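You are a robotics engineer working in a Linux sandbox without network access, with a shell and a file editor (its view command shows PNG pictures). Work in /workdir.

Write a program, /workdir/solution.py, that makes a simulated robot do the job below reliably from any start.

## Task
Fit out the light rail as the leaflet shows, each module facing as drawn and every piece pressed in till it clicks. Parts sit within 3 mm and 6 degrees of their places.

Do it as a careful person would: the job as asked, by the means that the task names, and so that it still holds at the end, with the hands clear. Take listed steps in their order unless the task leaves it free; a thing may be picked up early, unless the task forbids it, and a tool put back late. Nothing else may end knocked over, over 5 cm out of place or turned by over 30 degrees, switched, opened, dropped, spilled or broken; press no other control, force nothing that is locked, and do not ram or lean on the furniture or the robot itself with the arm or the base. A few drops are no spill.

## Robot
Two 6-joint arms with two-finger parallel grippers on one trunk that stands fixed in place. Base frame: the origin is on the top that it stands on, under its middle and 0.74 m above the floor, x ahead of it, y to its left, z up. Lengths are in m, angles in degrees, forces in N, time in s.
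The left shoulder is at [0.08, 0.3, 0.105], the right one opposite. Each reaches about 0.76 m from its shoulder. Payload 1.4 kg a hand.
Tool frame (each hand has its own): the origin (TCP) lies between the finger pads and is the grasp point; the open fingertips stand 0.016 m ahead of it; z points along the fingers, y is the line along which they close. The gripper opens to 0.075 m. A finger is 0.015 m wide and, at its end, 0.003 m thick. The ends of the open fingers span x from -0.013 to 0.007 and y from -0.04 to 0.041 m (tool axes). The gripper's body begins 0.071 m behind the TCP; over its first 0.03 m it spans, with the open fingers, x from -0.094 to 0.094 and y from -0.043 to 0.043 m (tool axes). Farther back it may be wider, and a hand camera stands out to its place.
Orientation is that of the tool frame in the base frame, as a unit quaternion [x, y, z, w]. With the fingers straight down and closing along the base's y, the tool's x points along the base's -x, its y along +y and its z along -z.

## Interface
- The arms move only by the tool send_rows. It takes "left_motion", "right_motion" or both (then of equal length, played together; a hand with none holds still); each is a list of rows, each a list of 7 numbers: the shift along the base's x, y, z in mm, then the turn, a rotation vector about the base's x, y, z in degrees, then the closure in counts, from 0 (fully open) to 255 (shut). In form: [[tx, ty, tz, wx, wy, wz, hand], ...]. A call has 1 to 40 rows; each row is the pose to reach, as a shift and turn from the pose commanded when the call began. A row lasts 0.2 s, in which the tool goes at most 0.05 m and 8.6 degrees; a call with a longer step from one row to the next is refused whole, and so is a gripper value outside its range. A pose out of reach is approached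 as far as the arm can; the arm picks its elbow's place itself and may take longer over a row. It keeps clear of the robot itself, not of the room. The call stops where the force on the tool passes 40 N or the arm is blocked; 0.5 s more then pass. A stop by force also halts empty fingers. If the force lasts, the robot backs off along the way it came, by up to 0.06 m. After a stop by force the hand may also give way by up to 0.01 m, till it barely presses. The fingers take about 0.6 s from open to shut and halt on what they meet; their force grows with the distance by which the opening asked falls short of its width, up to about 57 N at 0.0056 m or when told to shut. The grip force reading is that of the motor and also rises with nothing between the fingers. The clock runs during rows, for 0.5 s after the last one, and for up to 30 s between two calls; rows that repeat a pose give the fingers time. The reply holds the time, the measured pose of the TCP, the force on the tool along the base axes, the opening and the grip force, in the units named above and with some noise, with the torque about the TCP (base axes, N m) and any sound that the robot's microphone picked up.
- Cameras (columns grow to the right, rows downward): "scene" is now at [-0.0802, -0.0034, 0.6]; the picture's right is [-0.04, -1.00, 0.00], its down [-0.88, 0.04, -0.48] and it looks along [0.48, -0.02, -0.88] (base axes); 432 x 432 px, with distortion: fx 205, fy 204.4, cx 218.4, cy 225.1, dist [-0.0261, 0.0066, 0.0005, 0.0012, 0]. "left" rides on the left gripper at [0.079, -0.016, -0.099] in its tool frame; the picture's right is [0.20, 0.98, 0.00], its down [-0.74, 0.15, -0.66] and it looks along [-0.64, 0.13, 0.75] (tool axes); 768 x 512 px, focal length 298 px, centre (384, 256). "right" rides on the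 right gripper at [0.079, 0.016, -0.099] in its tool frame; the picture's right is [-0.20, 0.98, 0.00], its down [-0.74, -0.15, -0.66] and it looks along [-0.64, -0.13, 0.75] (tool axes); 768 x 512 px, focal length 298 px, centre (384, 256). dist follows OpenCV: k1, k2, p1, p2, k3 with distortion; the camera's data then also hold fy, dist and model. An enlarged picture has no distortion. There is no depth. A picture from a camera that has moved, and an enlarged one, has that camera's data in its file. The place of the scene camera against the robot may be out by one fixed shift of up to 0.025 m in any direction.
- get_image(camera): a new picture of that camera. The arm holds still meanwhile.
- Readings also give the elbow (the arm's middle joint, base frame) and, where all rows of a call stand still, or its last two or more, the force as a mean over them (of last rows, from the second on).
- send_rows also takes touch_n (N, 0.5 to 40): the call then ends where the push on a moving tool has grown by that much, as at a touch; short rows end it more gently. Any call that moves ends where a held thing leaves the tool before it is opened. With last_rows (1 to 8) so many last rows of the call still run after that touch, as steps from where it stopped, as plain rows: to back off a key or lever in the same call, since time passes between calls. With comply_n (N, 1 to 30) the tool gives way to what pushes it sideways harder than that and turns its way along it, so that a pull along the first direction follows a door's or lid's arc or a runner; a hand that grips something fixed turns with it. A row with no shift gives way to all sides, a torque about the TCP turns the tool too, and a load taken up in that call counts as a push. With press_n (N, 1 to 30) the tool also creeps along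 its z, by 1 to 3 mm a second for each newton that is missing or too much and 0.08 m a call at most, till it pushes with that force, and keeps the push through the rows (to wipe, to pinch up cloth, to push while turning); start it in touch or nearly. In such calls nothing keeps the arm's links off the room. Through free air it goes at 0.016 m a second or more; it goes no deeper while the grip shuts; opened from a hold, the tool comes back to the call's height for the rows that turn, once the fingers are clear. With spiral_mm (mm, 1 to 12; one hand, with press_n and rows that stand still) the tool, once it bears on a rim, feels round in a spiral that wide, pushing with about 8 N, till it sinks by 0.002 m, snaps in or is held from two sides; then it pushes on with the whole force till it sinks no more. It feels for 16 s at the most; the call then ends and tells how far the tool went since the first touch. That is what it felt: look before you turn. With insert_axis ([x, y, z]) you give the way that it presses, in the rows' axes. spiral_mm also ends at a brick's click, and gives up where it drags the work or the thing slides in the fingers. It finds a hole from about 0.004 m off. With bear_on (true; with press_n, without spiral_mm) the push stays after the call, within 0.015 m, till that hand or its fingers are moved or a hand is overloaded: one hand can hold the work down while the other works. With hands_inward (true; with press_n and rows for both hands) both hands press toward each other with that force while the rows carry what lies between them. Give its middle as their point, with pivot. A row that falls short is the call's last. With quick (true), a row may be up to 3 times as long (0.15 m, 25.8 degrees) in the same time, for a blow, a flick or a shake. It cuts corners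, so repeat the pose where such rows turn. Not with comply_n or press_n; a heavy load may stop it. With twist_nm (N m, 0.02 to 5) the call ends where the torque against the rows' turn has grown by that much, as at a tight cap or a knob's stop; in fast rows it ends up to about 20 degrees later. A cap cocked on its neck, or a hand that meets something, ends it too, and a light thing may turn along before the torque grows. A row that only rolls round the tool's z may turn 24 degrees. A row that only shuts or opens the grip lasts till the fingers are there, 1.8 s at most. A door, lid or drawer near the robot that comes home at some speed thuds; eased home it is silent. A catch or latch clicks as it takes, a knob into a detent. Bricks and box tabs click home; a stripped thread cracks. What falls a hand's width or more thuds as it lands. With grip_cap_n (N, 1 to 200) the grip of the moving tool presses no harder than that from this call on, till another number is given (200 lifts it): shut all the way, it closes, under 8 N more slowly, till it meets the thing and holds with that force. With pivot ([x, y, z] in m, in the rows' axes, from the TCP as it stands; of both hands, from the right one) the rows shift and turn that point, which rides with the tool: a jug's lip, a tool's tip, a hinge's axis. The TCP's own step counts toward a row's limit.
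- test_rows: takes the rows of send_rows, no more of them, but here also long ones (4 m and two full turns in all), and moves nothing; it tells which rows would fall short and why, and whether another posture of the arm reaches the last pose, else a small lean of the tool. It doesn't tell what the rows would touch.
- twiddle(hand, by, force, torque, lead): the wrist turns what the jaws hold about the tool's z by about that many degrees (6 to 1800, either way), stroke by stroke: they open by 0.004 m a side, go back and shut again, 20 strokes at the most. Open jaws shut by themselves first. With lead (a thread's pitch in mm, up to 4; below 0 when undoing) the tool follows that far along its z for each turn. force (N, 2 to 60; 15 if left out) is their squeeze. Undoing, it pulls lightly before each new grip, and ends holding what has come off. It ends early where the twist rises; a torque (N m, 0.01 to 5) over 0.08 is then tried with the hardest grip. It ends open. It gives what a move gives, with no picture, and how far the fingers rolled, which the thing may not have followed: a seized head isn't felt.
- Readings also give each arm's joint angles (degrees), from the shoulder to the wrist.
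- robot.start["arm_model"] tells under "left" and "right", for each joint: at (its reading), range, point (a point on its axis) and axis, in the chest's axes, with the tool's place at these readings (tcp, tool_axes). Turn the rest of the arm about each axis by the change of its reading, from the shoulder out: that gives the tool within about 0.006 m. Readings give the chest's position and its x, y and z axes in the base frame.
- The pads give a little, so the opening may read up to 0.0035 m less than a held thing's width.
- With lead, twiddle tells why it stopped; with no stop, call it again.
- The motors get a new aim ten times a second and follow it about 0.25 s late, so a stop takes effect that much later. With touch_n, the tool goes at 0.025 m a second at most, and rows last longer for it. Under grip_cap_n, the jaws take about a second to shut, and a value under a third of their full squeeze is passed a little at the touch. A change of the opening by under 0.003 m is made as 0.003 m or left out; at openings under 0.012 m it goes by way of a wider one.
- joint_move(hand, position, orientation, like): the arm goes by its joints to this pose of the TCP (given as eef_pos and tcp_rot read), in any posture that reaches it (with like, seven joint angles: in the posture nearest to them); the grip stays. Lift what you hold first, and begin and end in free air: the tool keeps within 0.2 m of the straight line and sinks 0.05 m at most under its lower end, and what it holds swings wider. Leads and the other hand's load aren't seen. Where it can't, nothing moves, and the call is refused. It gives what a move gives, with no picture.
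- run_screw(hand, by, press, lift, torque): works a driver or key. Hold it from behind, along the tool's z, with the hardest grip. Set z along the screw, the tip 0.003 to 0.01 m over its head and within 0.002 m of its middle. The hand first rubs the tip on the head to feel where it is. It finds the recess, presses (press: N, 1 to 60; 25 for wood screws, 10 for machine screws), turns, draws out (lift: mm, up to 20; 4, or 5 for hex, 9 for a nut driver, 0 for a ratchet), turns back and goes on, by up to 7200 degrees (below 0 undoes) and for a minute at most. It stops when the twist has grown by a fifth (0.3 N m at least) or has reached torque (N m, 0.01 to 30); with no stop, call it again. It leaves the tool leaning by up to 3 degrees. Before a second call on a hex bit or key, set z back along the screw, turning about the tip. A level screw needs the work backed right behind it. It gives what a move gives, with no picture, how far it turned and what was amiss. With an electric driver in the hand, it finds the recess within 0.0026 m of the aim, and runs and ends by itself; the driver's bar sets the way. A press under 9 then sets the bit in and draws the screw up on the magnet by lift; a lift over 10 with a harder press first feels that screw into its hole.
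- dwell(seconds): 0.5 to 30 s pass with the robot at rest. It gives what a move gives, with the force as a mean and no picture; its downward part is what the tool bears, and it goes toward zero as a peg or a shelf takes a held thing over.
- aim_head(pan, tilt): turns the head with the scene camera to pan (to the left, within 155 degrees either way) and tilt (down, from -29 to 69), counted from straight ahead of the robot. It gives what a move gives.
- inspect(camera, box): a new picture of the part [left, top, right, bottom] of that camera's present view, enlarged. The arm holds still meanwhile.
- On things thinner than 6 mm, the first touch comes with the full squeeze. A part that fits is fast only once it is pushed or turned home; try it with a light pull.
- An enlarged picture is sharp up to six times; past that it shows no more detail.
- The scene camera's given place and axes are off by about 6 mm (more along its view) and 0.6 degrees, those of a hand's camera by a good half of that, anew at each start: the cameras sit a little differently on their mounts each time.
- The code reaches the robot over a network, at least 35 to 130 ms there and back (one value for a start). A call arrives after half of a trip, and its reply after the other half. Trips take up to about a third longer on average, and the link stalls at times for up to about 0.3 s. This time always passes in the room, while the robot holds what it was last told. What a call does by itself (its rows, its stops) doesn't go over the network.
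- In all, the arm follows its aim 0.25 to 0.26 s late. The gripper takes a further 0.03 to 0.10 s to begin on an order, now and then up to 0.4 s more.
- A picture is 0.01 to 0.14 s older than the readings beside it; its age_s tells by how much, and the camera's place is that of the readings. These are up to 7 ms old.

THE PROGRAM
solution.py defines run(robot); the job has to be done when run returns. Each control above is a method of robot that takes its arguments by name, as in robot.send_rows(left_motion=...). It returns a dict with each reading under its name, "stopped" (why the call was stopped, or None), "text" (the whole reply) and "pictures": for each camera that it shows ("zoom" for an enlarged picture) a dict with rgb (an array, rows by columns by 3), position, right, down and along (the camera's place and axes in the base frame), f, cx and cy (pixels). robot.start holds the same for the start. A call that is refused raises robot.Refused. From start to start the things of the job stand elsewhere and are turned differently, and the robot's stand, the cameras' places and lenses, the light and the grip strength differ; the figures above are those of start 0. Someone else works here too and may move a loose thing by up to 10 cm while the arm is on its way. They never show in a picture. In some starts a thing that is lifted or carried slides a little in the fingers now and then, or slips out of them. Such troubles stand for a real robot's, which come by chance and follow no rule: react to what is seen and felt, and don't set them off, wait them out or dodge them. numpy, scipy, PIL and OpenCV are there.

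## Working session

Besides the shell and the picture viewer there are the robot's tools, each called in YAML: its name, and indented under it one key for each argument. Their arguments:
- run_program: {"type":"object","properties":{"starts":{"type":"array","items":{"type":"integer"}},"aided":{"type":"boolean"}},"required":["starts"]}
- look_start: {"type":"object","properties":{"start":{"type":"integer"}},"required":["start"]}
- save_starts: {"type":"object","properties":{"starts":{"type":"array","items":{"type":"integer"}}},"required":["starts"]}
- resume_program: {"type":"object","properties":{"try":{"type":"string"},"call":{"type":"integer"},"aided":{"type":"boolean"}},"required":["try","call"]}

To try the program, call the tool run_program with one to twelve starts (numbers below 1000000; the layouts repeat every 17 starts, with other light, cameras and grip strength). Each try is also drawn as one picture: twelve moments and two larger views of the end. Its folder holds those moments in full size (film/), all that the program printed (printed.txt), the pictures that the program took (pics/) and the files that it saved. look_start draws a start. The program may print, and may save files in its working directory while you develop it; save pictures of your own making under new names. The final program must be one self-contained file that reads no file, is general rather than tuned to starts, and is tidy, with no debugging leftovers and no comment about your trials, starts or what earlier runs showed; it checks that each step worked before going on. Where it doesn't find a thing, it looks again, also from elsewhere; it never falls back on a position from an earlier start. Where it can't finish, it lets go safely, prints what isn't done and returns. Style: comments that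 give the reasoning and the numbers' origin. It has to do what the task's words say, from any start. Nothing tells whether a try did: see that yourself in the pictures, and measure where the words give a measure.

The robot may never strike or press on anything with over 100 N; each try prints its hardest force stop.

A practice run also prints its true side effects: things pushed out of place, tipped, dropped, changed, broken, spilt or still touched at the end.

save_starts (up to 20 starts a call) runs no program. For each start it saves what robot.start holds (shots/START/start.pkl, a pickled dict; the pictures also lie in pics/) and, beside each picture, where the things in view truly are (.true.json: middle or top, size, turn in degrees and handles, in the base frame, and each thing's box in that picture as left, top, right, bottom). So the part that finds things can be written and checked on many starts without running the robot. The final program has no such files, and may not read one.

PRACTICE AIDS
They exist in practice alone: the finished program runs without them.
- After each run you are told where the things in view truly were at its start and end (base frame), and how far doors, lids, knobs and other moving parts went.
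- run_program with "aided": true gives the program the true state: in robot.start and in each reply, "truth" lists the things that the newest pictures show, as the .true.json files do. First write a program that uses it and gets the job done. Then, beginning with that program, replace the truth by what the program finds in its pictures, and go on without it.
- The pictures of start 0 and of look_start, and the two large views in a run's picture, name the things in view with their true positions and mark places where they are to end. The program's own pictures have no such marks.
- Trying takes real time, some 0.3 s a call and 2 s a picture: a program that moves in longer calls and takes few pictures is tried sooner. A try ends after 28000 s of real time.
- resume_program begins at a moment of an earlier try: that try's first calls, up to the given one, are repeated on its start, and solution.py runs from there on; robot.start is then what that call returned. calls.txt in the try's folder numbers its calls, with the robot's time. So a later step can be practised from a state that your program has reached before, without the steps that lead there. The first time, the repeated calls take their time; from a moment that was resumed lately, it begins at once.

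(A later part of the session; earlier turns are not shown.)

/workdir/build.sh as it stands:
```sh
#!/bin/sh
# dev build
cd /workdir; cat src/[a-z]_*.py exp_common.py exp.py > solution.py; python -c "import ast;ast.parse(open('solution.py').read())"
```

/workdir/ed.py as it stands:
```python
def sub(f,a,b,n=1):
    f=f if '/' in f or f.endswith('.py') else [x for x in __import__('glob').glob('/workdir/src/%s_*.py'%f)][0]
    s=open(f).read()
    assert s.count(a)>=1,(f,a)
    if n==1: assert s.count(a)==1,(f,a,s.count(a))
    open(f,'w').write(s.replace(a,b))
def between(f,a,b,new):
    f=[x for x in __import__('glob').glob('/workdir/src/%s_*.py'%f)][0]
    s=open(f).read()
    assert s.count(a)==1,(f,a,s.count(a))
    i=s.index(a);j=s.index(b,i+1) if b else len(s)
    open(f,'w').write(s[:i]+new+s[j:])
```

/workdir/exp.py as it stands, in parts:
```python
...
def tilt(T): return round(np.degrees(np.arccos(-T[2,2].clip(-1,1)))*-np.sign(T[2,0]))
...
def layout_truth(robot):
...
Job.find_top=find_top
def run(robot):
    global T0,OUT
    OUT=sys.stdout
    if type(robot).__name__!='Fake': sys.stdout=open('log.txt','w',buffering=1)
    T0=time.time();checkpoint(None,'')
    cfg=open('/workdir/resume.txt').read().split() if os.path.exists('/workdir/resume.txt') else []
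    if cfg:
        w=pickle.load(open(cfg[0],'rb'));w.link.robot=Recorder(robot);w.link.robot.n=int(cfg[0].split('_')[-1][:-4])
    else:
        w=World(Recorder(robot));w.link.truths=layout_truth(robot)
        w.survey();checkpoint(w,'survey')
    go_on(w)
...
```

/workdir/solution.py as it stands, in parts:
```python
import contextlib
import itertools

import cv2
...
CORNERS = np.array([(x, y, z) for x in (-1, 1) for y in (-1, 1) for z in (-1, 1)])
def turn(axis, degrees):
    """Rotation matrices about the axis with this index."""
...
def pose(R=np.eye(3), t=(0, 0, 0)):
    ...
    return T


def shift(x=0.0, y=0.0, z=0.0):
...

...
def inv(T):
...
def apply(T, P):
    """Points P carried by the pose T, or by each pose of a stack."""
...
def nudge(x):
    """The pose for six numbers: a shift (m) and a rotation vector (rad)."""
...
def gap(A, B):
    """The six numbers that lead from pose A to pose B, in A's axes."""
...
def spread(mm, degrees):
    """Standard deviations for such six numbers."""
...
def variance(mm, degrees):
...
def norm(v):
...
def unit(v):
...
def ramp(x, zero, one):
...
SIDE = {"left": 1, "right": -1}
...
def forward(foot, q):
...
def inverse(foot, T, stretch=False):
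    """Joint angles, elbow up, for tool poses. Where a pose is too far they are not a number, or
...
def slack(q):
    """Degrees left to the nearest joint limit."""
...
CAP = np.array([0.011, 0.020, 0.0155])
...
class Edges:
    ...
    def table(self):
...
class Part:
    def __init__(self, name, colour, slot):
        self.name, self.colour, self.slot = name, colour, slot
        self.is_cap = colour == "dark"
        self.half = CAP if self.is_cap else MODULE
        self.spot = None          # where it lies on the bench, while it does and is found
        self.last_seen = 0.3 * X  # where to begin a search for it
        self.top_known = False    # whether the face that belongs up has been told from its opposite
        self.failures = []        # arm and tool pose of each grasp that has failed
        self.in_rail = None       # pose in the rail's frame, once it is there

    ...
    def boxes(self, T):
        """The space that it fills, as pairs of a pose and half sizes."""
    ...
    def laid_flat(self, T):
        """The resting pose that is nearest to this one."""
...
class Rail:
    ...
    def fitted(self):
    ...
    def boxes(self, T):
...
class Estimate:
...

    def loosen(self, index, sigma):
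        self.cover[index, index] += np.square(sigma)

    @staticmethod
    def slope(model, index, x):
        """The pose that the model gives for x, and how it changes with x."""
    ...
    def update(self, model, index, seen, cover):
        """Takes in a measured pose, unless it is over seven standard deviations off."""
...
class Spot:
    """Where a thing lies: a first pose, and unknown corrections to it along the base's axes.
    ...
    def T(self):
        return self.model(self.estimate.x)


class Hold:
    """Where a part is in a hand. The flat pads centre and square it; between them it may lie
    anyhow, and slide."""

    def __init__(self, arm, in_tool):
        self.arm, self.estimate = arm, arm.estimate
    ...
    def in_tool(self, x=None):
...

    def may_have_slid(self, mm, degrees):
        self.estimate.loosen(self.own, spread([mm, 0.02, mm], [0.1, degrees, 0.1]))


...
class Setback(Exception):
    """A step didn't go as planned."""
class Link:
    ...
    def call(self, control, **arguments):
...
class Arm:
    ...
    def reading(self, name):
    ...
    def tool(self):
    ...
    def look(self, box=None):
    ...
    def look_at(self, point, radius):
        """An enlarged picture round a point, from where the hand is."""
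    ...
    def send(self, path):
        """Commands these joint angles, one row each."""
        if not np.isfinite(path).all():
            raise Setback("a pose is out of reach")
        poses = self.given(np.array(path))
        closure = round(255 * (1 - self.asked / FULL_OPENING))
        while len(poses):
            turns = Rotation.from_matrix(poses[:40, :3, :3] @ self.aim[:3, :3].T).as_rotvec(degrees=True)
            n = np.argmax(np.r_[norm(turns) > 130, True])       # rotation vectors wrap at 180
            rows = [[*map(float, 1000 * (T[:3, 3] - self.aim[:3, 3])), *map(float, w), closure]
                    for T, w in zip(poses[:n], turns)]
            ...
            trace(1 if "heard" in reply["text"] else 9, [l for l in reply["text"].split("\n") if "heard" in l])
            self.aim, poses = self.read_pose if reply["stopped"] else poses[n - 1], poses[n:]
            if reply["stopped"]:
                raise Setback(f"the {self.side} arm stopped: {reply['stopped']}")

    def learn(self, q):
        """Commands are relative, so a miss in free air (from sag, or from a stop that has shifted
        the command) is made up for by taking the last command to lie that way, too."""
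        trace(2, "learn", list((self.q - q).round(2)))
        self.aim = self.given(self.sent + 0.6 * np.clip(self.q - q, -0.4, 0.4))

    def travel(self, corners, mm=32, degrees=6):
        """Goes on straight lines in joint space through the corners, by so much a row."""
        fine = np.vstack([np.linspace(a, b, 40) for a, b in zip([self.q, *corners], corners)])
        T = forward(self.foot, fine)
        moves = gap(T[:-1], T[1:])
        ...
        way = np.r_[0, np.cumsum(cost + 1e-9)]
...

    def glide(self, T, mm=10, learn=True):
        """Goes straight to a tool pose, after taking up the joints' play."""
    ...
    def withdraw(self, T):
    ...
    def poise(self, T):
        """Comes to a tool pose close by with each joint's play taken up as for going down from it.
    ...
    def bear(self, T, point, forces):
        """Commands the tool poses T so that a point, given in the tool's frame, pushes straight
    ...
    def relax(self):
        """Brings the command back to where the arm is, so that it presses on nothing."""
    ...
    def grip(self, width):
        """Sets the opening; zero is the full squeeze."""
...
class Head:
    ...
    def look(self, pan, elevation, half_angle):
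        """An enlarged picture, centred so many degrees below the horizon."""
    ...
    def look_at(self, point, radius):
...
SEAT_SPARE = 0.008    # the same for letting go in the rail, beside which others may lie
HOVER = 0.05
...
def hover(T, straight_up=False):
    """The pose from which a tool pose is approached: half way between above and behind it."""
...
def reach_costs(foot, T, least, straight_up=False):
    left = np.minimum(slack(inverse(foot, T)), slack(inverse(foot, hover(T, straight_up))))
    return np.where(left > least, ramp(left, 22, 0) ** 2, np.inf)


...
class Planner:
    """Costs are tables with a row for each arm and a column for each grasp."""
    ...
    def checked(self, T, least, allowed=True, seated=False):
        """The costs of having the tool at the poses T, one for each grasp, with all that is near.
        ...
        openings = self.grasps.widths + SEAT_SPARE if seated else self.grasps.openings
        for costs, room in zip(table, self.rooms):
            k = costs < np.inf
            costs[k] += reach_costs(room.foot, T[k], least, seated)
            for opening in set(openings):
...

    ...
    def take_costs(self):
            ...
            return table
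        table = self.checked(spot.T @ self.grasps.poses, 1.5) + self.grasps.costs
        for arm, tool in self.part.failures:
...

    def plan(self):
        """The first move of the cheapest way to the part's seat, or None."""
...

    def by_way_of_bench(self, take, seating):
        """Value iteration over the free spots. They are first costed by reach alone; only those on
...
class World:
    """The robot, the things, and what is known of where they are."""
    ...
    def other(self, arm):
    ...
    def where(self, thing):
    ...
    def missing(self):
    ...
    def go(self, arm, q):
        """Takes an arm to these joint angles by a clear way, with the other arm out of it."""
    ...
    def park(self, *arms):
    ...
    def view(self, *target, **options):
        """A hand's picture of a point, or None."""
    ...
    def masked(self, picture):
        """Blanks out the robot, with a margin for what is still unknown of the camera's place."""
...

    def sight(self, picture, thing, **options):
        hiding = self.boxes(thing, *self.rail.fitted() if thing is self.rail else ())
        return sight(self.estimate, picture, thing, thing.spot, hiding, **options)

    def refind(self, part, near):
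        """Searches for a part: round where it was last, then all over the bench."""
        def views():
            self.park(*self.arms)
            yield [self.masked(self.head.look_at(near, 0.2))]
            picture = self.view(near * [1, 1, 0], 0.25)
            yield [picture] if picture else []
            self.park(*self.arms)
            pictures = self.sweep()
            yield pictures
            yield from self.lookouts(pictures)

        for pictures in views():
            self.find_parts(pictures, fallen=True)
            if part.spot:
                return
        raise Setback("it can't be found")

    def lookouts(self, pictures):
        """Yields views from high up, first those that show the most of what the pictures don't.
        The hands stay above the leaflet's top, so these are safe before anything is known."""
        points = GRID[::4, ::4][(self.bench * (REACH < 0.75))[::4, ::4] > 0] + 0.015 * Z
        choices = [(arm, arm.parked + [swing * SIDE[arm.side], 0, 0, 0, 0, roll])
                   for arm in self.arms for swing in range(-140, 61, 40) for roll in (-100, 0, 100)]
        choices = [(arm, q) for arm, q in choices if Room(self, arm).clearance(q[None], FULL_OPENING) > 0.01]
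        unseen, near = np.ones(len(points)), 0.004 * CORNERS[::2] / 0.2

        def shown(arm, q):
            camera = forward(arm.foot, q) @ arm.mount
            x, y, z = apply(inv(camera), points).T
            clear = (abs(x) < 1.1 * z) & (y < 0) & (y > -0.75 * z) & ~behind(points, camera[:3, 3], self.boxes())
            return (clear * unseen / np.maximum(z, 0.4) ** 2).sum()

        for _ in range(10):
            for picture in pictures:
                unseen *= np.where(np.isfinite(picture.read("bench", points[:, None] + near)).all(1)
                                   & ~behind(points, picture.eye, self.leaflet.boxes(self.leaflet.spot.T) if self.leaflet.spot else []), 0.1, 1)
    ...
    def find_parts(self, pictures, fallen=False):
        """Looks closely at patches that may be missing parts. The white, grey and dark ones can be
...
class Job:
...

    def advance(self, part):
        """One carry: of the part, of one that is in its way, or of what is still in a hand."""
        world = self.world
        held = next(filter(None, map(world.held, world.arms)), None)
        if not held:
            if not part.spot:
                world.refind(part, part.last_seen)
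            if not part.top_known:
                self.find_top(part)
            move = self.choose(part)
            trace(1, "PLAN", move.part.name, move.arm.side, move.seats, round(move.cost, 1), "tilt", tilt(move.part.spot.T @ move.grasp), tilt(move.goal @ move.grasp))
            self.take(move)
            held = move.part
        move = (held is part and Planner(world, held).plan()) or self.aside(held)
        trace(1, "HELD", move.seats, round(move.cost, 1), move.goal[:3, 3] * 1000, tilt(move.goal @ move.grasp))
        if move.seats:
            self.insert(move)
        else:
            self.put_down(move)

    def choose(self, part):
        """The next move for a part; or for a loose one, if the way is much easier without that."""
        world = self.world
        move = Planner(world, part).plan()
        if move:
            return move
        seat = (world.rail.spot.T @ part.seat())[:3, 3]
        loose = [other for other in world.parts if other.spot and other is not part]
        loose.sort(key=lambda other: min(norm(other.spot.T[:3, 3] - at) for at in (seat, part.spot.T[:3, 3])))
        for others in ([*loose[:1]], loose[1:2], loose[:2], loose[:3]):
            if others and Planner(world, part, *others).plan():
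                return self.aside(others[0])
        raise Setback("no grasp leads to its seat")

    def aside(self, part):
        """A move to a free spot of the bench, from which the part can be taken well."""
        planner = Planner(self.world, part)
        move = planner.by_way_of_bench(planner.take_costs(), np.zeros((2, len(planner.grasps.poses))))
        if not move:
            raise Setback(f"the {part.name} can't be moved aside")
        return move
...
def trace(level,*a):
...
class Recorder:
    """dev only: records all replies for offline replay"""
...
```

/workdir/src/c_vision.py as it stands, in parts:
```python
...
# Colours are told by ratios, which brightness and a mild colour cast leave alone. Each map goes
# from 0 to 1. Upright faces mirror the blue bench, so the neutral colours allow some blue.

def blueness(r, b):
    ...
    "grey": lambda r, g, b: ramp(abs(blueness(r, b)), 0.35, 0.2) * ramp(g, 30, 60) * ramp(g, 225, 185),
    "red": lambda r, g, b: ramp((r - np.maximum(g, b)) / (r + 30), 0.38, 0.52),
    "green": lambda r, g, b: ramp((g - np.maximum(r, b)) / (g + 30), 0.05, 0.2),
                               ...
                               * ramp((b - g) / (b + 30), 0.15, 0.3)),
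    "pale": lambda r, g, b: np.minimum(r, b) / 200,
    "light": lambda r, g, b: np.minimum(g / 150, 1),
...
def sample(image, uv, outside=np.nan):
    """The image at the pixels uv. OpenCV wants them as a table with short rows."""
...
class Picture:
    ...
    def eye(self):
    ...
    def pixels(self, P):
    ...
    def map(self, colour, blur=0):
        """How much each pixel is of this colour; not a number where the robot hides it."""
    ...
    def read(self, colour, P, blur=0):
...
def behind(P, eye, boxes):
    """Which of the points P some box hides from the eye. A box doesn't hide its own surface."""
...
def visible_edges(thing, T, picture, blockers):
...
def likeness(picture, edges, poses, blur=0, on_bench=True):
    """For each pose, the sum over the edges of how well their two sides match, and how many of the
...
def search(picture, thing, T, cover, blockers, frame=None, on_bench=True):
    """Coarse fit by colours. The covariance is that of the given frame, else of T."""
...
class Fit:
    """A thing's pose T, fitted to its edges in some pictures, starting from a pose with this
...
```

```bash
cd /workdir && cat > /tmp/e.py <<'E'
exec(open('/workdir/ed.py').read())
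# colours
between('c','    "red": lambda','    "pale": lambda','''    "red": lambda r, g, b: (ramp((r - np.maximum(g, b)) / (r + 30), 0.14, 0.28)
                            * ramp((g - b) / (abs(r - b) + 5), 0.34, 0.26)),
    "green": lambda r, g, b: ramp((g - np.maximum(r, b)) / (g + 30), 0.045, 0.15),
    "yellow": lambda r, g, b: ramp(blueness(r, b), -0.2, -0.38) * ramp(g / (r + 5), 0.62, 0.72),
    "purple": lambda r, g, b: (ramp((r - g) / (r + 30), 0.0, 0.1)
                               * ramp((b - g) / (b + 30), 0.04, 0.17)),
''')
sub('c','''# from 0 to 1. Upright faces mirror the blue bench, so the neutral colours allow some blue.''',
'''# from 0 to 1. Upright faces mirror the blue bench, so the neutral colours allow some blue; glare
# pales the others, so they go by hue.''')
s=open('src/c_vision.py').read()
open('src/c_vision.py','w').write(s+'''

def ribbed(picture, T, blockers):
    """Whether a cap at T has its ribs on the face that is its top there; None if that doesn't show.
    The three ribs are 5 mm apart, and their flanks show as thin lines when seen from the side."""
    P = apply(T, np.stack(np.broadcast_arrays(np.arange(-90, 91)[:, None] * 1e-4,
                                              np.linspace(-0.011, 0.011, 88), CAP[2]), -1))
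    x, _, z = unit(apply(inv(T), picture.eye) - CAP * Z)
    probes = P[::30, ::29].reshape(-1, 3)
    if abs(x) < 0.2 or z < 0.35 or behind(probes, picture.eye, blockers).any() or np.isnan(picture.read("drab", probes)).any():
        return None
    strips = sample(picture.rgb, picture.pixels(P)).reshape(len(P), 4, -1).mean(-1)
    lines = abs(cv2.GaussianBlur(strips, (1, 0), 0, sigmaY=1.5) - cv2.GaussianBlur(strips, (1, 0), 0, sigmaY=8))
    peaks = cv2.dilate(lines, np.ones((7, 1))).mean(1)
    faintest = np.min([peaks[k:k + 41] for k in (20, 70, 120)], 0).max()
    trace(1, "ribs", round(faintest, 2), round(np.median(lines), 2), round(x, 1), round(z, 1), round(norm(T[:3, 3] - picture.eye), 2))
    # Grain alone gives lines of up to 2.5 times the median; ribs give over 10 times.
    return faintest > 5 * np.median(lines)
''')
# estimate
sub('a','import contextlib\n','import contextlib\nimport copy\n')
sub('d','''    def loosen(self, index, sigma):
        self.cover[index, index] += np.square(sigma)
''','''    def loosen(self, index, sigma):
        """Allows that these unknowns have changed by so much."""
        self.cover = self.cover.copy()
        self.cover[index, index] += np.square(sigma)
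''')
sub('d','''        return self.model(self.estimate.x)


class Hold''','''        return self.model(self.estimate.x)

    def shifts(self):
        """How much a loose thing may have been nudged, by degrees of surprise."""
        return [(self.index, spread(mm, degrees)[self.free]) for mm, degrees in ((0.1, 0.1), (6, 8))]


class Hold''')
between('d','    def may_have_slid(',None,'''    def shifts(self):
        return [(self.own, spread([mm, 0.02, mm], [0.1, degrees, 0.1]))
                for mm, degrees in ((0.15, 0.3), (3, 6), (7, 20))]


def sight(estimate, picture, thing, blockers, changes, frame=np.eye(4), guess=None, cover=None, least=30):
    """Fits a thing near where it is expected, and tells the filter. While the fit is poor, it allows
    for ever greater changes, given as unknowns and their spread. The frame, given in the thing's own,
    is about the middle of what is seen of it. Tells whether the thing was there."""
    def model(x):
        return inv(picture.model(x)) @ thing.spot.model(x) @ frame

    picture.T, T = picture.model(estimate.x), thing.spot.T if guess is None else guess
    if likeness(picture, visible_edges(thing, T, picture, blockers), T[None])[1][0] < least:
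        return False
    index = np.unique(np.r_[picture.index, thing.spot.index])
    best, needed = None, 0.6
    for change in changes:
        trial = copy.copy(estimate)
        trial.loosen(*change)
        doubt = 2 * trial.doubt(model, index) + variance(0.7, 0.3) if cover is None else cover
        found = search(picture, thing, T, doubt, blockers, T @ frame, isinstance(thing.spot, Spot))
        fit = Fit([picture], thing, found, 9 * np.diag(np.diag(doubt)), blockers, found @ frame)
        if fit.share > needed and fit.count >= least and trial.update(
                model, index, inv(picture.T) @ fit.T @ frame, fit.cover + variance(0.1, 0.05)):
            best, needed = trial, fit.share + 0.08
        trace(2 if fit.share > 0.8 and best is trial else 1, "sight", thing.name, best is trial, round(fit.share, 2), fit.count, "moved", gap(thing.spot.T @ frame, fit.T @ frame), "sig", np.sqrt(np.diag(doubt)))
        if needed > 0.88:
            break
    if best:
        estimate.x, estimate.cover = best.x, best.cover
        picture.T = picture.model(estimate.x)
    return best is not None
''')
# arm
sub('e','''            self.aim, poses = self.read_pose if reply["stopped"] else poses[n - 1], poses[n:]
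            if reply["stopped"]:
''','''            self.aim, poses = poses[n - 1], poses[n:]
            if reply["stopped"]:
                self.link.call("dwell", seconds=0.5)       # it comes to rest about where it is commanded
                self.aim = self.read_pose
''')
between('e','    def learn(self, q):','    def travel(','''    def learn(self, q):
        """Commands are relative, so a miss in free air (from sag, or from a stop that has shifted
        the command) is made up for by taking the last command to lie that way, too. Friction
        causes misses as well, so only a part is taken, of 5 mm and 0.8 degrees at the most."""
        miss = gap(forward(self.foot, q), self.tool)
        trace(2, "learn", miss, list((self.q - q).round(2)))
        excess = max(1, norm(miss[:3]) / 0.005, np.degrees(norm(miss[3:])) / 0.8)
        self.aim = self.aim @ nudge(0.6 * miss / excess)

''')
# planner
sub('i','''    left = np.minimum(slack(inverse(foot, T)), slack(inverse(foot, hover(T, straight_up))))
    return np.where(left > least, ramp(left, 22, 0) ** 2, np.inf)''','''    """What speaks against them for an arm: joints near their limits, and a nearly straight elbow,
    with which a millimetre of reach is degrees of the joints and their play is hard to foresee."""
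    q = inverse(foot, T)
    left = np.minimum(slack(q), slack(inverse(foot, hover(T, straight_up))))
    return np.where(left > least, ramp(left, 22, 0) ** 2 + 1.5 * ramp(q[..., 2], 45, 16) ** 2, np.inf)''')
sub('i','''        for costs, room in zip(table, self.rooms):
            k = costs < np.inf
''','''        for side, tool in self.part.failures:
            off = gap(tool, T)
            table[list(SIDE).index(side)] += 1.6 * (norm(off[:, :3]) < 0.03) * ramp(norm(off[:, 3:]), 0.5, 0)
        for costs, room in zip(table, self.rooms):
            k = costs < np.inf
''')
between('i','        table = self.checked(spot.T @ self.grasps.poses, 1.5)','    def plan(self):','''        return self.checked(spot.T @ self.grasps.poses, 1.5) + self.grasps.costs

''')
sub('b','self.failures = []        # arm and tool pose of each grasp that has failed','self.failures = []        # side and tool pose of each try to take, lay or seat it that has failed')
# world
between('k','    def sight(self, picture, thing, **options):','    def refind(','''    def sight(self, picture, thing, **options):
        """A part may have shifted. The rest stands still, so a surprise there is the arm's."""
        hiding = self.boxes(thing, *self.rail.fitted() if thing is self.rail else ())
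        if thing in self.parts:
            changes = thing.spot.shifts()
        else:
            changes = [(picture.index[:6], degrees) for degrees in ((0, 0.8) if picture.camera in self.arms else (0,))]
        return sight(self.estimate, picture, thing, hiding, changes, **options)

    def lose(self, part):
        part.last_seen, part.spot = part.spot.T[:3, 3], None

    def find_top(self, part):
        """Turns a cap's frame so that the ribs are on its top. They are on one of two opposite
        faces, and are sought till they are seen, or else are on the one that isn't seen plain."""
        flips = [np.eye(4), pose(turn(1, 180))]
        sides = [(flip, unit((part.spot.T @ flip)[:3, :3] @ (Z + 0.6 * s * X))) for flip in flips for s in (-1, 1)]
        plain = None
        for flip, facing in sorted(sides, key=lambda side: -side[1][2]):
            if facing[2] > -0.1 and flip is not plain:
                picture = self.view(apply(part.spot.T @ flip, part.half * Z), 0.14, facing)
                if picture is None:
                    continue
                self.confirm(picture, part)
                close = self.masked(picture.camera.look_at(part.spot.T[:3, 3], 0.035))
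                verdict = ribbed(close, part.spot.T @ flip, self.boxes(part))
                if verdict:
                    break
                plain = plain if verdict is None else flip
        else:
            if plain is None:
                raise Setback("its ribs can't be seen")
            flip = plain @ flips[1]
        part.spot.first, part.top_known = part.spot.first @ flip, True

    def confirm(self, picture, part):
        """Looks whether a loose part lies as expected. If not, it is sought in the same picture."""
        if not self.sight(picture, part):
            self.lose(part)
            self.find_parts([picture], fallen=True)
            raise Setback(f"the {part.name} isn't where it was")

    def confirm_way(self, picture, part):
        """From afar, a module is easily taken for one that lies the other way round."""
        if part.is_cap:
            return
        flips = [np.eye(4)] + [pose(turn(axis, 180)) for axis in range(3)]
        shares = [Fit([picture], part, part.spot.T @ flip, variance(1, 1), self.boxes(part), reaches=(2.5, 1.5)).share
                  for flip in flips]
        trace(2, "ways", shares)
        if max(shares) > shares[0] + 0.15:
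            part.spot.first = part.spot.first @ flips[np.argmax(shares)]
            raise Setback(f"the {part.name} lies the other way round")

    def confirm_around(self, picture, point, *but):
        """Someone may have moved a part from nearby into the hand's way. That shows as bare bench
        where the part was."""
        for part in self.parts:
            if part not in but and isinstance(part.spot, Spot) and norm(part.spot.T[:3, 3] - point) < 0.2:
                P = apply(part.spot.T, 0.6 * part.half * CORNERS)
                bench = picture.read("bench", P)[~behind(P, picture.eye, self.boxes(part))]
                if np.nansum(bench) > 1.5:
                    self.confirm(picture, part)

''')
between('l','    def advance(self, part):',None,'''    def advance(self, part):
        """One carry: of the part, of one that is in its way, or of what is still in a hand."""
        world = self.world
        held = next(filter(None, map(world.held, world.arms)), None)
        if not held:
            for lost in world.missing():
                world.refind(lost)
            if not part.top_known:
                world.find_top(part)
            move = self.choose(part)
            trace(1, "PLAN", move.part.name, move.arm.side, move.seats, round(move.cost, 1), "tilt", tilt(move.part.spot.T @ move.grasp), tilt(move.goal @ move.grasp), "elbow", inverse(move.arm.foot, np.array([move.part.spot.T, move.goal]) @ move.grasp)[:, 2].round())
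            self.attempt(self.take, move, move.part.spot.T)
            held = move.part
        move = (held is part and Planner(world, held).plan()) or self.aside(held)
        trace(1, "HELD", move.seats, round(move.cost, 1), move.goal[:3, 3] * 1000, tilt(move.goal @ move.grasp))
        self.attempt(self.insert if move.seats else self.put_down, move, move.goal)

    @staticmethod
    def attempt(step, move, where):
        """A step that fails stays on the part's list, so that the next plan is another one."""
        move.part.failures.append((move.arm.side, where @ move.grasp))
        step(move)
        move.part.failures.pop()

    def choose(self, part):
        """The next move for a part; or for a loose one, if there is no way without moving that."""
        world = self.world
        move = Planner(world, part).plan()
        if move:
            return move
        seat = (world.rail.spot.T @ part.seat())[:3, 3]
        loose = [other for other in world.parts if other.spot and other is not part]
        loose.sort(key=lambda other: min(norm(other.spot.T[:3, 3] - at) for at in (seat, part.spot.T[:3, 3])))
        for others in ([*loose[:1]], loose[1:2], loose[:2], loose[:3]):
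            if others and Planner(world, part, *others).plan():
                return self.aside(others[0])
        raise Setback("no grasp leads to its seat")

    def aside(self, part):
        """A move to a free spot of the bench, from which the part can be taken well."""
        planner = Planner(self.world, part)
        move = planner.by_way_of_bench(planner.take_costs(), np.zeros((2, len(planner.grasps.poses))))
        if not move:
            raise Setback(f"the {part.name} can't be moved aside")
        return move

    def take(self, move):
        world, arm, part = self.world, move.arm, move.part
        arm.grip(move.opening)
        world.go(arm, inverse(arm.foot, hover(part.spot.T @ move.grasp)))
        world.estimate.loosen(part.spot.index, spread(1, 1)[part.spot.free])
        picture = world.look(arm)
        world.confirm(picture, part)
        world.confirm_way(picture, part)
        world.confirm_around(picture, part.spot.T[:3, 3], part)
        target = part.spot.T @ move.grasp
        arm.glide(target + (hover(target) - target) / 2)
        world.confirm(world.look(arm), part)
        arm.glide(part.spot.T @ move.grasp)
        for tolerance in (0.0013, 0.0015, 0.002, 0.0025, 0.003, None):
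            world.sight(world.look(arm), part)
            miss = (arm.tool - part.spot.T @ move.grasp)[:3, 3]
            trace(1, "take", miss * 1000)
            if tolerance is None:
                raise Setback("the fingers don't get round it")
            if norm(miss * [0.6, 0.6, 1]) < tolerance:
                break
            arm.poise(part.spot.T @ move.grasp)
        arm.grip(0)
        trace(1, "grip", arm.opening, arm.reading("grasp_force"))
        # The pads give, so the opening reads a little less than the width.
        if not -0.004 < arm.opening - move.width < 0.002:
            arm.grip(move.opening)
            raise Setback("the fingers didn't close on it")
        part.spot = Hold(arm, inv(arm.tool) @ part.spot.T)
        arm.withdraw(hover(arm.tool))
        self.check_hold(arm, part)

    def check_hold(self, arm, part):
        """Sees how the part sits in the fingers, and gives the picture."""
        picture = self.world.look(arm)
        before = part.spot.in_tool()  #DEV
        if not self.world.sight(picture, part, least=15):
            raise Setback("it isn't seen in the fingers")
        trace(1 if norm(gap(before, part.spot.in_tool())[:3]) > 0.001 else 2, "hold", gap(before, part.spot.in_tool()))
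        return picture

    def put_down(self, move):
        world, arm, part = self.world, move.arm, move.part
        world.go(arm, inverse(arm.foot, hover(move.goal @ move.grasp)))
        picture = world.look(arm)
        world.sight(picture, part, least=15)
        world.confirm_around(picture, move.goal[:3, 3])
        goal = move.goal @ inv(part.spot.in_tool())
        arm.glide(shift(z=0.006) @ goal)
        # The bench's height is known to some 3 mm; so much too low presses with 3 N at the most.
        arm.glide(shift(z=-0.003) @ goal, mm=3, learn=False)
        left = arm.tool[2, 3] - goal[2, 3]
        if left > 0.002:
            arm.glide(shift(z=-0.003 - min(left, 0.006)) @ goal, mm=3, learn=False)
        trace(1, "put", left * 1000, gap(pose(t=goal[:3, 3]), pose(t=arm.tool[:3, 3])))
        arm.relax()
        T = part.laid_flat(part.spot.T)
        arm.grip(move.opening)
        part.spot = Spot(world.estimate, T, 4, 4)
        arm.withdraw(hover(arm.tool))
        world.confirm(world.look(arm), part)

    def insert(self, move):
        world, arm, part = self.world, move.arm, move.part
        seat = inv(world.rail.spot.T) @ move.goal

        def above(height):
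            return shift(z=height) @ world.rail.spot.T @ seat @ inv(part.spot.in_tool())

        def miss():
            """Looks how far the part is from its seat. Close to it, little of the rail may show."""
            world.sight(self.check_hold(arm, part), world.rail, frame=part.seat())
            off = gap(world.rail.spot.T @ seat, part.spot.T)
            trace(1, "miss", off)
            return off

        world.go(arm, inverse(arm.foot, above(HOVER)))
        picture = self.check_hold(arm, part)
        if not world.sight(picture, world.rail, frame=part.seat()):
            raise Setback("the rail isn't seen")
        world.confirm_around(picture, move.goal[:3, 3])
        for _ in range(3):
            arm.glide(above(0.036))
            if norm(miss()[:2]) < 0.002:
                break
        arm.glide(above(0.0115))
        # The slot takes a part that is up to 1.4 mm off.
        for tolerance in np.linspace(0.0007, 0.0013, 7):
            off = miss()
            if max(abs(off[0]) + part.half[1] * abs(off[5]), abs(off[1]) + part.half[0] * abs(off[5])) < tolerance:
                break
            arm.poise(above(0.0115))
        middle, arm.clicked = part.spot.in_tool()[:3, 3], False
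        heights = [0.0108, 0.01, 0.009, 0.008, 0.007, 0.006, 0.005, 0.004, 0.004, 0.004]
        arm.bear([above(h) for h in heights], middle, [0] * 7 + [2, 5, 5])
        off = miss()
        if off[2] > 0.0075 or abs(off[0]) > 0.0012:
            raise Setback("it didn't enter its slot")
        # The force grows slowly, so that the part snaps in with no more than it needs.
        with contextlib.suppress(Setback):
            for force in (12, 16, 20, 24, 28, 32, 36):
                if not arm.clicked:
                    arm.bear([above(0.003)] * 4, middle, force + np.array([-3, -2, -1, 0]))
                    trace(1, "press", force, arm.clicked, arm.reading("ft_force"), gap(world.rail.spot.T @ seat, part.spot.T))
        arm.relax()
        if not arm.clicked and miss()[2] > 0.0015:
            raise Setback("it didn't snap in")
        arm.grip(move.width + SEAT_SPARE)
        part.spot = Spot(world.estimate, world.rail.spot.T @ seat, 2, 2, level=False)
        arm.withdraw(hover(arm.tool, True))
        self.check_seat(arm, part, seat)

    def check_seat(self, arm, part, seat):
        """Looks at a part that has been let go in the rail. On its catches it would be 4 mm high."""
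        world = self.world
        picture = world.look(arm)
        seen = world.sight(picture, world.rail, frame=part.seat()) and world.sight(picture, part)
        off = gap(world.rail.spot.T @ seat, part.spot.T)
        trace(1, "seat", seen, off)
        if norm(off[:3]) > 0.0028 and seen:
            raise Setback("it doesn't sit in the rail")
        part.spot, part.in_rail = None, seat

    def recover(self):
        """Brings each hand clear of the things, and notes what it has lost."""
        for arm in self.world.arms:
            part = self.world.held(arm)
            if part and arm.opening < 2 * part.half.min() - 0.005:
                self.world.lose(part)
            if arm.tool[2, 3] < 0.065:
                with contextlib.suppress(Setback):
                    arm.relax()
                    arm.withdraw(hover(arm.tool, True))
''')
sub('k','''    def refind(self, part, near):
        """Searches for a part: round where it was last, then all over the bench."""
        def views():
            self.park(*self.arms)
''','''    def refind(self, part):
        """Searches for a part: round where it was last, then all over the bench."""
        def views():
            near = part.last_seen
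            self.park(*self.arms)
''')
sub('k','''        for pictures in views():
            self.find_parts(pictures, fallen=True)
            if part.spot:
                return
        raise Setback("it can't be found")''','''        for pictures in [] if part.spot else views():
            self.find_parts(pictures, fallen=True)
            if part.spot:
                break
        if not part.spot:
            raise Setback(f"the {part.name} can't be found")''')
s=open('exp.py').read()
i=s.index('NR=[0]');j=s.index('def run(robot):')
s=s[:i]+s[j:]
s=s.replace('w=World(Recorder(robot));w.link.truths=layout_truth(robot)','w=World(Recorder(robot))')
open('exp.py','w').write(s)
E
python /tmp/e.py && ./build.sh && python -m pyflakes solution.py 2>/dev/null | head; grep -n "layout_truth" exp.py
```

```text
11:def layout_truth(robot):
```

```bash
cd /workdir && python - <<'E'
s=open('exp.py').read()
i=s.index('def layout_truth');j=s.index('def run(robot):')
s=s[:i]+'''def overlay(w,picture,k=1):
    im=cv2.resize(np.ascontiguousarray(picture.rgb[...,::-1].clip(0,255).astype(np.uint8)),None,fx=k,fy=k,interpolation=cv2.INTER_CUBIC)
    for t in (*w.parts,w.rail,w.leaflet):
        if t.spot:
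            e=visible_edges(t,t.spot.T,picture,w.boxes(t,*w.rail.fitted() if t is w.rail else ()))
            if len(e['at']):
                for u in picture.pixels(apply(t.spot.T,e['at'])): cv2.circle(im,tuple(((u+.5)*k-.5).round().astype(int).tolist()),1,(0,255,0) if t is w.rail else (255,0,255),-1)
    return im
_sight=World.sight
def _s(self,picture,thing,**o):
    r=_sight(self,picture,thing,**o)
    if not r and thing is not self.leaflet:
        print('  unseen',thing.name,CALLS[0])
        if type(self.link.robot.robot).__name__!='Fake': cv2.imwrite('fail_%d_%s.jpg'%(CALLS[0],thing.name.split()[0]),overlay(self,picture,2))
    return r
World.sight=_s
'''+s[j:]
open('exp.py','w').write(s)
E
./build.sh
```

```text
(no output)
```

run_program:
  starts: [34,36,37,39]
  aided: true

```text
start 34: the program crashed; ended at 544 s after 378 calls; force stops 0; side effects: none; picture: runs/026_start34/film.png
truly, at the start (base frame, m): feed module middle [0.735, 0.383, 0.013], turned 100.0 degrees; green light module middle [0.541, 0.495, 0.016], turned -39.0 degrees; red light module middle [0.315, -0.045, 0.016], turned 165.0 degrees; white light module middle [0.284, 0.225, 0.016], turned 48.0 degrees; yellow light module middle [0.115, 0.045, 0.016], turned 155.0 degrees; purple light module middle [0.163, -0.184, 0.016], turned -179.0 degrees; end cap middle [0.24, 0.146, 0.011], turned 100.0 degrees; end cap middle [0.163, 0.184, 0.011], turned 19.0 degrees; light rail leaflet middle [0.266, 0.544, 0.133], turned 36.0 degrees
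truly, at the end (base frame, m): feed module middle [0.29, 0.128, 0.021], turned 45.0 degrees; green light module middle [0.334, 0.171, 0.025], turned 45.0 degrees; red light module middle [0.378, 0.215, 0.024], turned 45.0 degrees; white light module middle [0.422, 0.259, 0.024], turned 45.0 degrees; yellow light module middle [0.465, 0.303, 0.024], turned 46.0 degrees; purple light module middle [0.509, 0.347, 0.024], turned 45.0 degrees; end cap middle [0.24, 0.146, 0.011], turned 100.0 degrees; end cap middle [0.163, 0.184, 0.011], turned 19.0 degrees; light rail leaflet middle [0.266, 0.544, 0.133], turned 36.0 degrees
Traceback (most recent call last):
  File "solution.py", line 2086, in run
    go_on(w)
    ~~~~~^^^
  File "solution.py", line 2093, in go_on
    w.park(*w.arms)
    ~~~~~~^^^^^^^^^
  File "solution.py", line 1538, in park
    self.go(arm, arm.parked)
    ~~~~~~~^^^^^^^^^^^^^^^^^
  File "solution.py", line 1534, in go
    arm.travel(corners)
    ~~~~~~~~~~^^^^^^^^^
  File "solution.py", line 975, in travel
    self.send([*path, path[-1] + 0.7 * lead(path[-1] - path[-2])])
    ~~~~~~~~~^^^^^^^^^^^^^^^^^^^^^^^^^^^^^^^^^^^^^^^^^^^^^^^^^^^^^
  File "solution.py", line 946, in send
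    reply = self.link.call("send_rows", **{self.side + "_motion": rows})
  File "solution.py", line 842, in call
    raise Setback(f"{control} was refused: {refusal}") from None
sol.Setback: send_rows was refused: row 1 steps farther than a row can; nothing moved

start 36: the program ran to its end; ended at 831 s after 548 calls; force stops 0; side effects: none; picture: runs/026_start36/film.png
truly, at the start (base frame, m): feed module middle [0.229, -0.478, 0.013], turned -153.0 degrees; green light module middle [0.32, -0.471, 0.016], turned 71.0 degrees; red light module middle [0.362, 0.109, 0.016], turned 67.0 degrees; white light module middle [0.374, -0.58, 0.016], turned 20.0 degrees; yellow light module middle [0.14, 0.194, 0.016], turned 161.0 degrees; purple light module middle [0.322, 0.264, 0.016], turned -103.0 degrees; end cap middle [0.336, -0.162, 0.011], turned 106.0 degrees; end cap middle [0.137, -0.412, 0.011], turned 58.0 degrees; light rail leaflet middle [0.546, -0.245, 0.133], turned -88.0 degrees
truly, at the end (base frame, m): feed module middle [0.235, 0.005, 0.022], turned -90.0 degrees; green light module middle [0.235, -0.057, 0.026], turned -90.0 degrees; red light module middle [0.235, -0.119, 0.024], turned -90.0 degrees; white light module middle [0.235, -0.181, 0.025], turned -90.0 degrees; yellow light module middle [0.235, -0.243, 0.024], turned -90.0 degrees; purple light module middle [0.235, -0.305, 0.024], turned -90.0 degrees; end cap middle [0.235, 0.049, 0.024], turned -90.0 degrees; end cap middle [0.235, -0.349, 0.023], turned 90.0 degrees
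DONE {"it didn't enter its slot": 2, "it didn't snap in": 3, "it isn't seen in the fingers": 3} real 514

start 37: the program ran to its end; ended at 446 s after 197 calls; force stops 0; side effects: none; picture: runs/026_start37/film.png
truly, at the start (base frame, m): feed module middle [0.221, -0.075, 0.013], turned 144.0 degrees; green light module middle [0.114, -0.143, 0.016], turned 109.0 degrees; red light module middle [0.523, 0.716, 0.016], turned 74.0 degrees; white light module middle [0.372, 0.04, 0.016], turned -74.0 degrees; yellow light module middle [0.532, 0.546, 0.016], turned -177.0 degrees; purple light module middle [0.329, 0.332, 0.016], turned -91.0 degrees; end cap middle [0.422, 0.15, 0.011], turned 101.0 degrees; end cap middle [0.178, 0.014, 0.011], turned -70.0 degrees; light rail leaflet middle [0.633, -0.029, 0.133], turned -130.0 degrees
truly, at the end (base frame, m): feed module middle [0.488, 0.368, 0.021], turned -135.0 degrees; green light module middle [0.444, 0.323, 0.024], turned -135.0 degrees; red light module middle [0.523, 0.716, 0.016], turned 74.0 degrees; white light module middle [0.372, 0.04, 0.016], turned -74.0 degrees; yellow light module middle [0.532, 0.546, 0.016], turned -177.0 degrees; purple light module middle [0.329, 0.332, 0.016], turned -91.0 degrees; end cap middle [0.422, 0.15, 0.011], turned 101.0 degrees; end cap middle [0.178, 0.014, 0.011], turned -70.0 degrees
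NOT DONE {'no grasp leads to its seat': 14} real 283

start 39: the program ran to its end; ended at 533 s after 357 calls; force stops 1, the hardest at 40 N; side effects: none; picture: runs/026_start39/film.png
truly, at the start (base frame, m): feed module middle [0.247, -0.16, 0.013], turned -131.0 degrees; green light module middle [-0.044, 0.149, 0.016], turned 101.0 degrees; red light module middle [0.245, 0.269, 0.016], turned -80.0 degrees; white light module middle [0.331, 0.13, 0.016], turned 131.0 degrees; yellow light module middle [0.625, 0.195, 0.016], turned 10.0 degrees; purple light module middle [0.453, 0.044, 0.016], turned 79.0 degrees; end cap middle [0.494, 0.481, 0.011], turned 106.0 degrees; end cap middle [0.307, 0.024, 0.011], turned 138.0 degrees; light rail leaflet middle [0.536, -0.091, 0.133], turned -135.0 degrees
truly, at the end (base frame, m): feed module middle [0.418, 0.297, 0.021], turned -135.0 degrees; green light module middle [0.374, 0.253, 0.024], turned -135.0 degrees; red light module middle [0.329, 0.209, 0.024], turned -135.0 degrees; white light module middle [0.286, 0.166, 0.024], turned -135.0 degrees; yellow light module middle [0.242, 0.122, 0.024], turned -135.0 degrees; purple light module middle [0.198, 0.078, 0.024], turned -135.0 degrees; end cap middle [0.167, 0.047, 0.023], turned 45.0 degrees; end cap middle [0.448, 0.328, 0.023], turned 45.0 degrees
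DONE {'the left arm stopped: stopped in row 4 (left ': 1} real 344
```

```bash
cd /workdir; cut -c1-150 runs/026_start36/log.txt | sed -n 1,110p; ls runs/026_*/fail*
```

```text
sight rail True 0.76 381 moved [0.16 -1.53 10.04 | -2.05 -0.07 -0.22] sig [4.00 3.00 4.00 | 1.00 0.70 0.70]
arrow {0: np.float32(0.002480031)}
sight rail True 0.72 231 moved [-0.10 -3.21 0.23 | -1.65 -0.12 0.27] sig [4.65 3.80 5.03 | 0.62 1.04 0.71]
sight rail False 0.71 229 moved [-0.21 -3.37 0.15 | -1.69 -0.11 0.25] sig [10.30 8.13 11.53 | 1.23 2.29 1.70]
arrow {0: np.float32(0.002480031), 180: np.float32(0.7722268)}
== survey call 73 clock 137 real 83
PLAN feed module right True 0.9 tilt 0 0 elbow [124.  90.]
take [ 0.8   1.35 -0.31]
grip 0.0393 55.7
hold [1.30 -0.09 0.23 | 0.15 -0.40 0.62]
HELD True 1.2 [235.83   6.29  20.  ] 0
miss [2.08 0.05 34.84 | 0.64 -0.13 -0.05]
miss [0.52 -0.07 36.12 | 0.24 0.08 0.34]
miss [-0.52 -0.55 11.67 | 0.13 -0.17 0.28]
miss [-2.42 -0.30 6.40 | 0.41 0.43 0.03]
  @call 94
feed module: it didn't enter its slot
HELD True 2.9 [234.91   6.86  20.  ] 0
miss [-0.71 -1.01 35.83 | 0.16 -0.02 0.11]
miss [0.23 -1.29 12.86 | 0.15 0.01 0.14]
miss [-0.28 -0.39 10.72 | -0.12 0.32 -0.30]
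miss [-0.15 -0.03 5.68 | 0.08 0.20 -0.15]
press 12 False [0.1, -0.7, 12.8] [-0.41 -0.46 3.36 | -0.16 0.13 -0.15]
press 16 False [0.3, 0.1, 17.1] [-0.58 -0.56 1.95 | -0.25 0.06 -0.15]
press 20 False [0.5, 0.0, 21.4] [-0.47 -1.26 1.24 | -0.25 0.05 -0.15]
press 24 False [1.1, -0.3, 25.0] [-0.49 -1.30 0.74 | -0.49 0.15 -0.15]
press 28 False [2.3, -0.1, 29.6] [0.89 -2.18 -0.58 | -0.82 -0.16 -0.16]
press 32 False [1.0, 0.2, 31.2] [1.32 -2.81 -4.01 | -1.09 -0.55 -0.17]
press 36 False [0.7, -1.2, 34.0] [1.55 -2.93 -4.62 | -1.17 -0.63 -0.17]
miss [-0.14 0.10 2.59 | -0.39 0.25 -0.22]
  @call 114
feed module: it didn't snap in
HELD False 3.2 [130.  10.  13.] 0
put -0.03248066184569423 [0.46 -1.17 -0.03 | 0.00 0.00 0.00]
PLAN feed module left True 1.1 tilt 10 10 elbow [115. 104.]
sight feed module False 0.28 38 moved [4.90 2.91 -1.49 | -0.02 0.67 0.06] sig [5.24 4.85 2.86 | 0.80 0.71 1.75]
take [ 0.92  0.64 -0.99]
grip 0.039 55.6
hold [0.66 -0.15 0.74 | 0.18 0.48 0.08]
HELD True 1.5 [235.79   6.82  20.  ] 10
sight feed module True 0.8 55 moved [0.35 -0.07 0.93 | 0.58 -2.18 -0.09] sig [0.86 0.76 1.10 | 0.59 0.95 0.63]
sight feed module False 0.78 54 moved [0.41 -0.05 0.89 | 0.64 -2.23 -0.07] sig [4.32 0.76 4.38 | 0.59 8.53 0.63]
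sight feed module False 0.33 23 moved [-5.94 -0.01 3.29 | 0.41 -45.01 0.04] sig [9.93 0.76 9.96 | 0.59 28.30 0.63]
sight feed module True 0.76 52 moved [0.61 0.14 -0.20 | 0.75 -0.85 -0.09] sig [0.81 0.74 0.85 | 0.57 0.69 0.58]
sight feed module False 0.75 52 moved [0.78 0.18 -0.32 | 0.91 -1.01 -0.13] sig [4.31 0.74 4.32 | 0.57 8.50 0.58]
sight feed module False 0.75 52 moved [0.79 0.19 -0.32 | 0.93 -1.01 -0.13] sig [9.93 0.74 9.93 | 0.57 28.29 0.58]
miss [-0.32 0.06 34.10 | 0.15 0.19 0.16]
sight feed module True 0.73 47 moved [0.65 0.13 -0.32 | 0.38 -0.72 0.02] sig [0.81 0.73 0.81 | 0.56 0.66 0.56]
sight feed module False 0.75 48 moved [0.82 0.16 -0.47 | 0.40 -0.81 0.02] sig [4.31 0.73 4.31 | 0.56 8.50 0.56]
sight feed module False 0.75 48 moved [0.83 0.17 -0.48 | 0.44 -0.82 0.02] sig [9.93 0.73 9.93 | 0.56 28.29 0.56]
miss [-0.66 -0.31 11.36 | 0.08 -0.04 0.15]
sight feed module True 0.76 47 moved [0.67 0.15 -0.46 | 0.33 -0.55 0.03] sig [0.81 0.72 0.81 | 0.55 0.65 0.54]
sight feed module False 0.76 47 moved [0.85 0.18 -0.61 | 0.41 -0.65 -0.00] sig [4.31 0.72 4.31 | 0.55 8.50 0.54]
sight feed module False 0.51 29 moved [5.28 -0.09 3.98 | -0.18 -15.66 -0.32] sig [9.93 0.73 9.93 | 0.55 28.29 0.55]
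miss [0.86 -0.72 12.38 | 0.33 -0.35 0.12]
sight feed module True 0.76 47 moved [0.60 0.12 -0.46 | 0.28 -0.42 -0.02] sig [0.81 0.72 0.80 | 0.55 0.65 0.52]
sight feed module False 0.76 47 moved [0.76 0.15 -0.60 | 0.33 -0.51 -0.02] sig [4.31 0.72 4.31 | 0.55 8.50 0.52]
sight feed module False 0.47 27 moved [4.77 -0.08 4.59 | -0.22 -15.62 -0.16] sig [9.93 0.72 9.93 | 0.55 28.29 0.53]
miss [0.45 -0.59 12.75 | 0.04 -0.13 -0.14]
sight feed module True 0.78 47 moved [0.69 0.15 -0.59 | 0.30 -0.37 -0.00] sig [0.81 0.72 0.80 | 0.55 0.65 0.51]
sight feed module False 0.78 47 moved [0.87 0.16 -0.76 | 0.33 -0.46 -0.07] sig [4.31 0.72 4.31 | 0.55 8.50 0.51]
sight feed module False 0.29 19 moved [-18.57 0.29 -1.13 | 0.23 -9.15 0.10] sig [9.93 0.72 9.93 | 0.55 28.29 0.52]
miss [-0.74 -0.09 6.46 | 0.01 -0.03 0.07]
press 12 False [-0.6, -0.5, 15.8] [-0.98 -0.64 4.24 | -0.23 0.21 0.05]
press 16 False [-0.9, -1.2, 17.7] [-1.07 -0.76 3.83 | -0.31 0.13 0.04]
['heard: snap']
press 20 True [-1.7, -1.6, 21.5] [-0.06 -0.78 0.34 | -0.39 0.21 0.04]
seat True [0.49 0.19 -0.08 | 0.01 1.31 0.30]
== feed module True call 155 clock 255 real 164
PLAN green module right True 0.8 tilt 0 0 elbow [109. 105.]
take [ 0.63  0.35 -0.6 ]
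grip 0.039 56.0
HELD True 1.1 [236.29 -55.02  20.  ] 0
miss [0.78 -0.25 35.23 | -0.03 -0.17 -0.20]
miss [-0.10 -0.35 12.05 | 0.02 -0.31 0.05]
miss [-0.76 0.01 5.53 | 0.13 0.13 -0.06]
press 12 False [0.0, -1.4, 11.3] [-0.75 -0.64 1.10 | 0.13 -0.03 -0.07]
press 16 False [0.1, 0.4, 16.8] [-0.87 -0.76 0.80 | 0.05 0.05 -0.07]
press 20 False [0.4, 0.2, 21.1] [-0.87 -0.85 0.60 | 0.05 0.05 -0.07]
press 24 False [2.0, 1.2, 23.5] [-0.75 -1.17 0.09 | -0.04 -0.03 0.02]
press 28 False [1.0, -0.7, 28.2] [0.55 -2.01 -1.13 | -0.21 -0.35 0.01]
press 32 False [3.1, 0.9, 31.3] [1.29 -2.58 -3.87 | -0.63 -0.74 -0.08]
press 36 False [0.9, 0.1, 34.9] [1.19 -3.01 -4.39 | -0.79 -0.73 -0.00]
miss [-0.50 -0.03 1.75 | 0.19 0.47 -0.05]
  @call 184
green module: it didn't snap in
HELD True 2.9 [236.26 -55.21  20.  ] -1
miss [1.40 -1.00 36.21 | -0.09 0.01 -0.14]
miss [0.48 -0.38 10.51 | -0.07 -0.21 0.06]
miss [0.88 0.12 5.92 | -0.17 0.07 -0.41]
press 12 False [0.3, -1.2, 13.8] [0.12 -1.09 3.19 | -0.33 0.07 -0.25]
press 16 False [0.6, -1.0, 16.0] [0.34 -1.50 0.86 | -0.51 -0.24 -0.25]
press 20 False [1.2, 0.3, 20.8] [0.14 -1.80 0.55 | -0.51 -0.25 -0.17]
press 24 False [1.1, 0.8, 24.5] [0.14 -1.91 0.85 | -0.51 -0.25 -0.17]
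press 28 False [0.5, -1.5, 27.1] [0.79 -2.34 -0.46 | -0.67 -0.40 -0.10]
press 32 False [2.5, 0.7, 29.8] [2.25 -3.43 -3.19 | -1.18 -0.87 -0.19]
press 36 False [1.4, 0.2, 34.7] [2.28 -3.54 -3.90 | -1.26 -0.95 -0.27]
miss [-0.28 0.05 1.64 | -0.33 -0.18 -0.34]
  @call 202
green module: it didn't snap in
HELD False 3.2 [130. -50.  13.] 0
put -1.3769443228296498 [0.96 0.26 -1.38 | 0.00 0.00 0.00]
PLAN green module left True 1.0 tilt 5 5 elbow [94. 80.]
take [-1.06 -0.51 -0.87]
grip 0.0393 56.0
HELD True 1.4 [236.1  -55.18  20.  ] 5
sight green module True 0.79 84 moved [0.02 -0.08 -0.09 | -0.36 0.11 -0.02] sig [0.79 0.73 0.82 | 0.58 0.69 0.47]
sight green module False 0.79 84 moved [0.02 -0.08 -0.10 | -0.39 0.12 -0.03] sig [4.31 0.73 4.32 | 0.58 8.50 0.47]
sight green module False 0.79 84 moved [0.02 -0.07 -0.10 | -0.32 0.11 0.00] sig [9.93 0.73 9.93 | 0.58 28.29 0.47]
miss [-0.87 0.64 36.07 | -0.26 0.05 0.19]
runs/026_start34/fail_356_first.jpg
runs/026_start34/fail_358_first.jpg
runs/026_start34/fail_62_rail.jpg
runs/026_start36/fail_464_first.jpg
runs/026_start36/fail_491_first.jpg
runs/026_start36/fail_526_second.jpg
runs/026_start36/fail_531_second.jpg
runs/026_start37/fail_30_red.jpg
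runs/026_start37/fail_96_rail.jpg
runs/026_start39/fail_205_rail.jpg
runs/026_start39/fail_260_first.jpg
runs/026_start39/fail_266_first.jpg
runs/026_start39/fail_322_second.jpg
```

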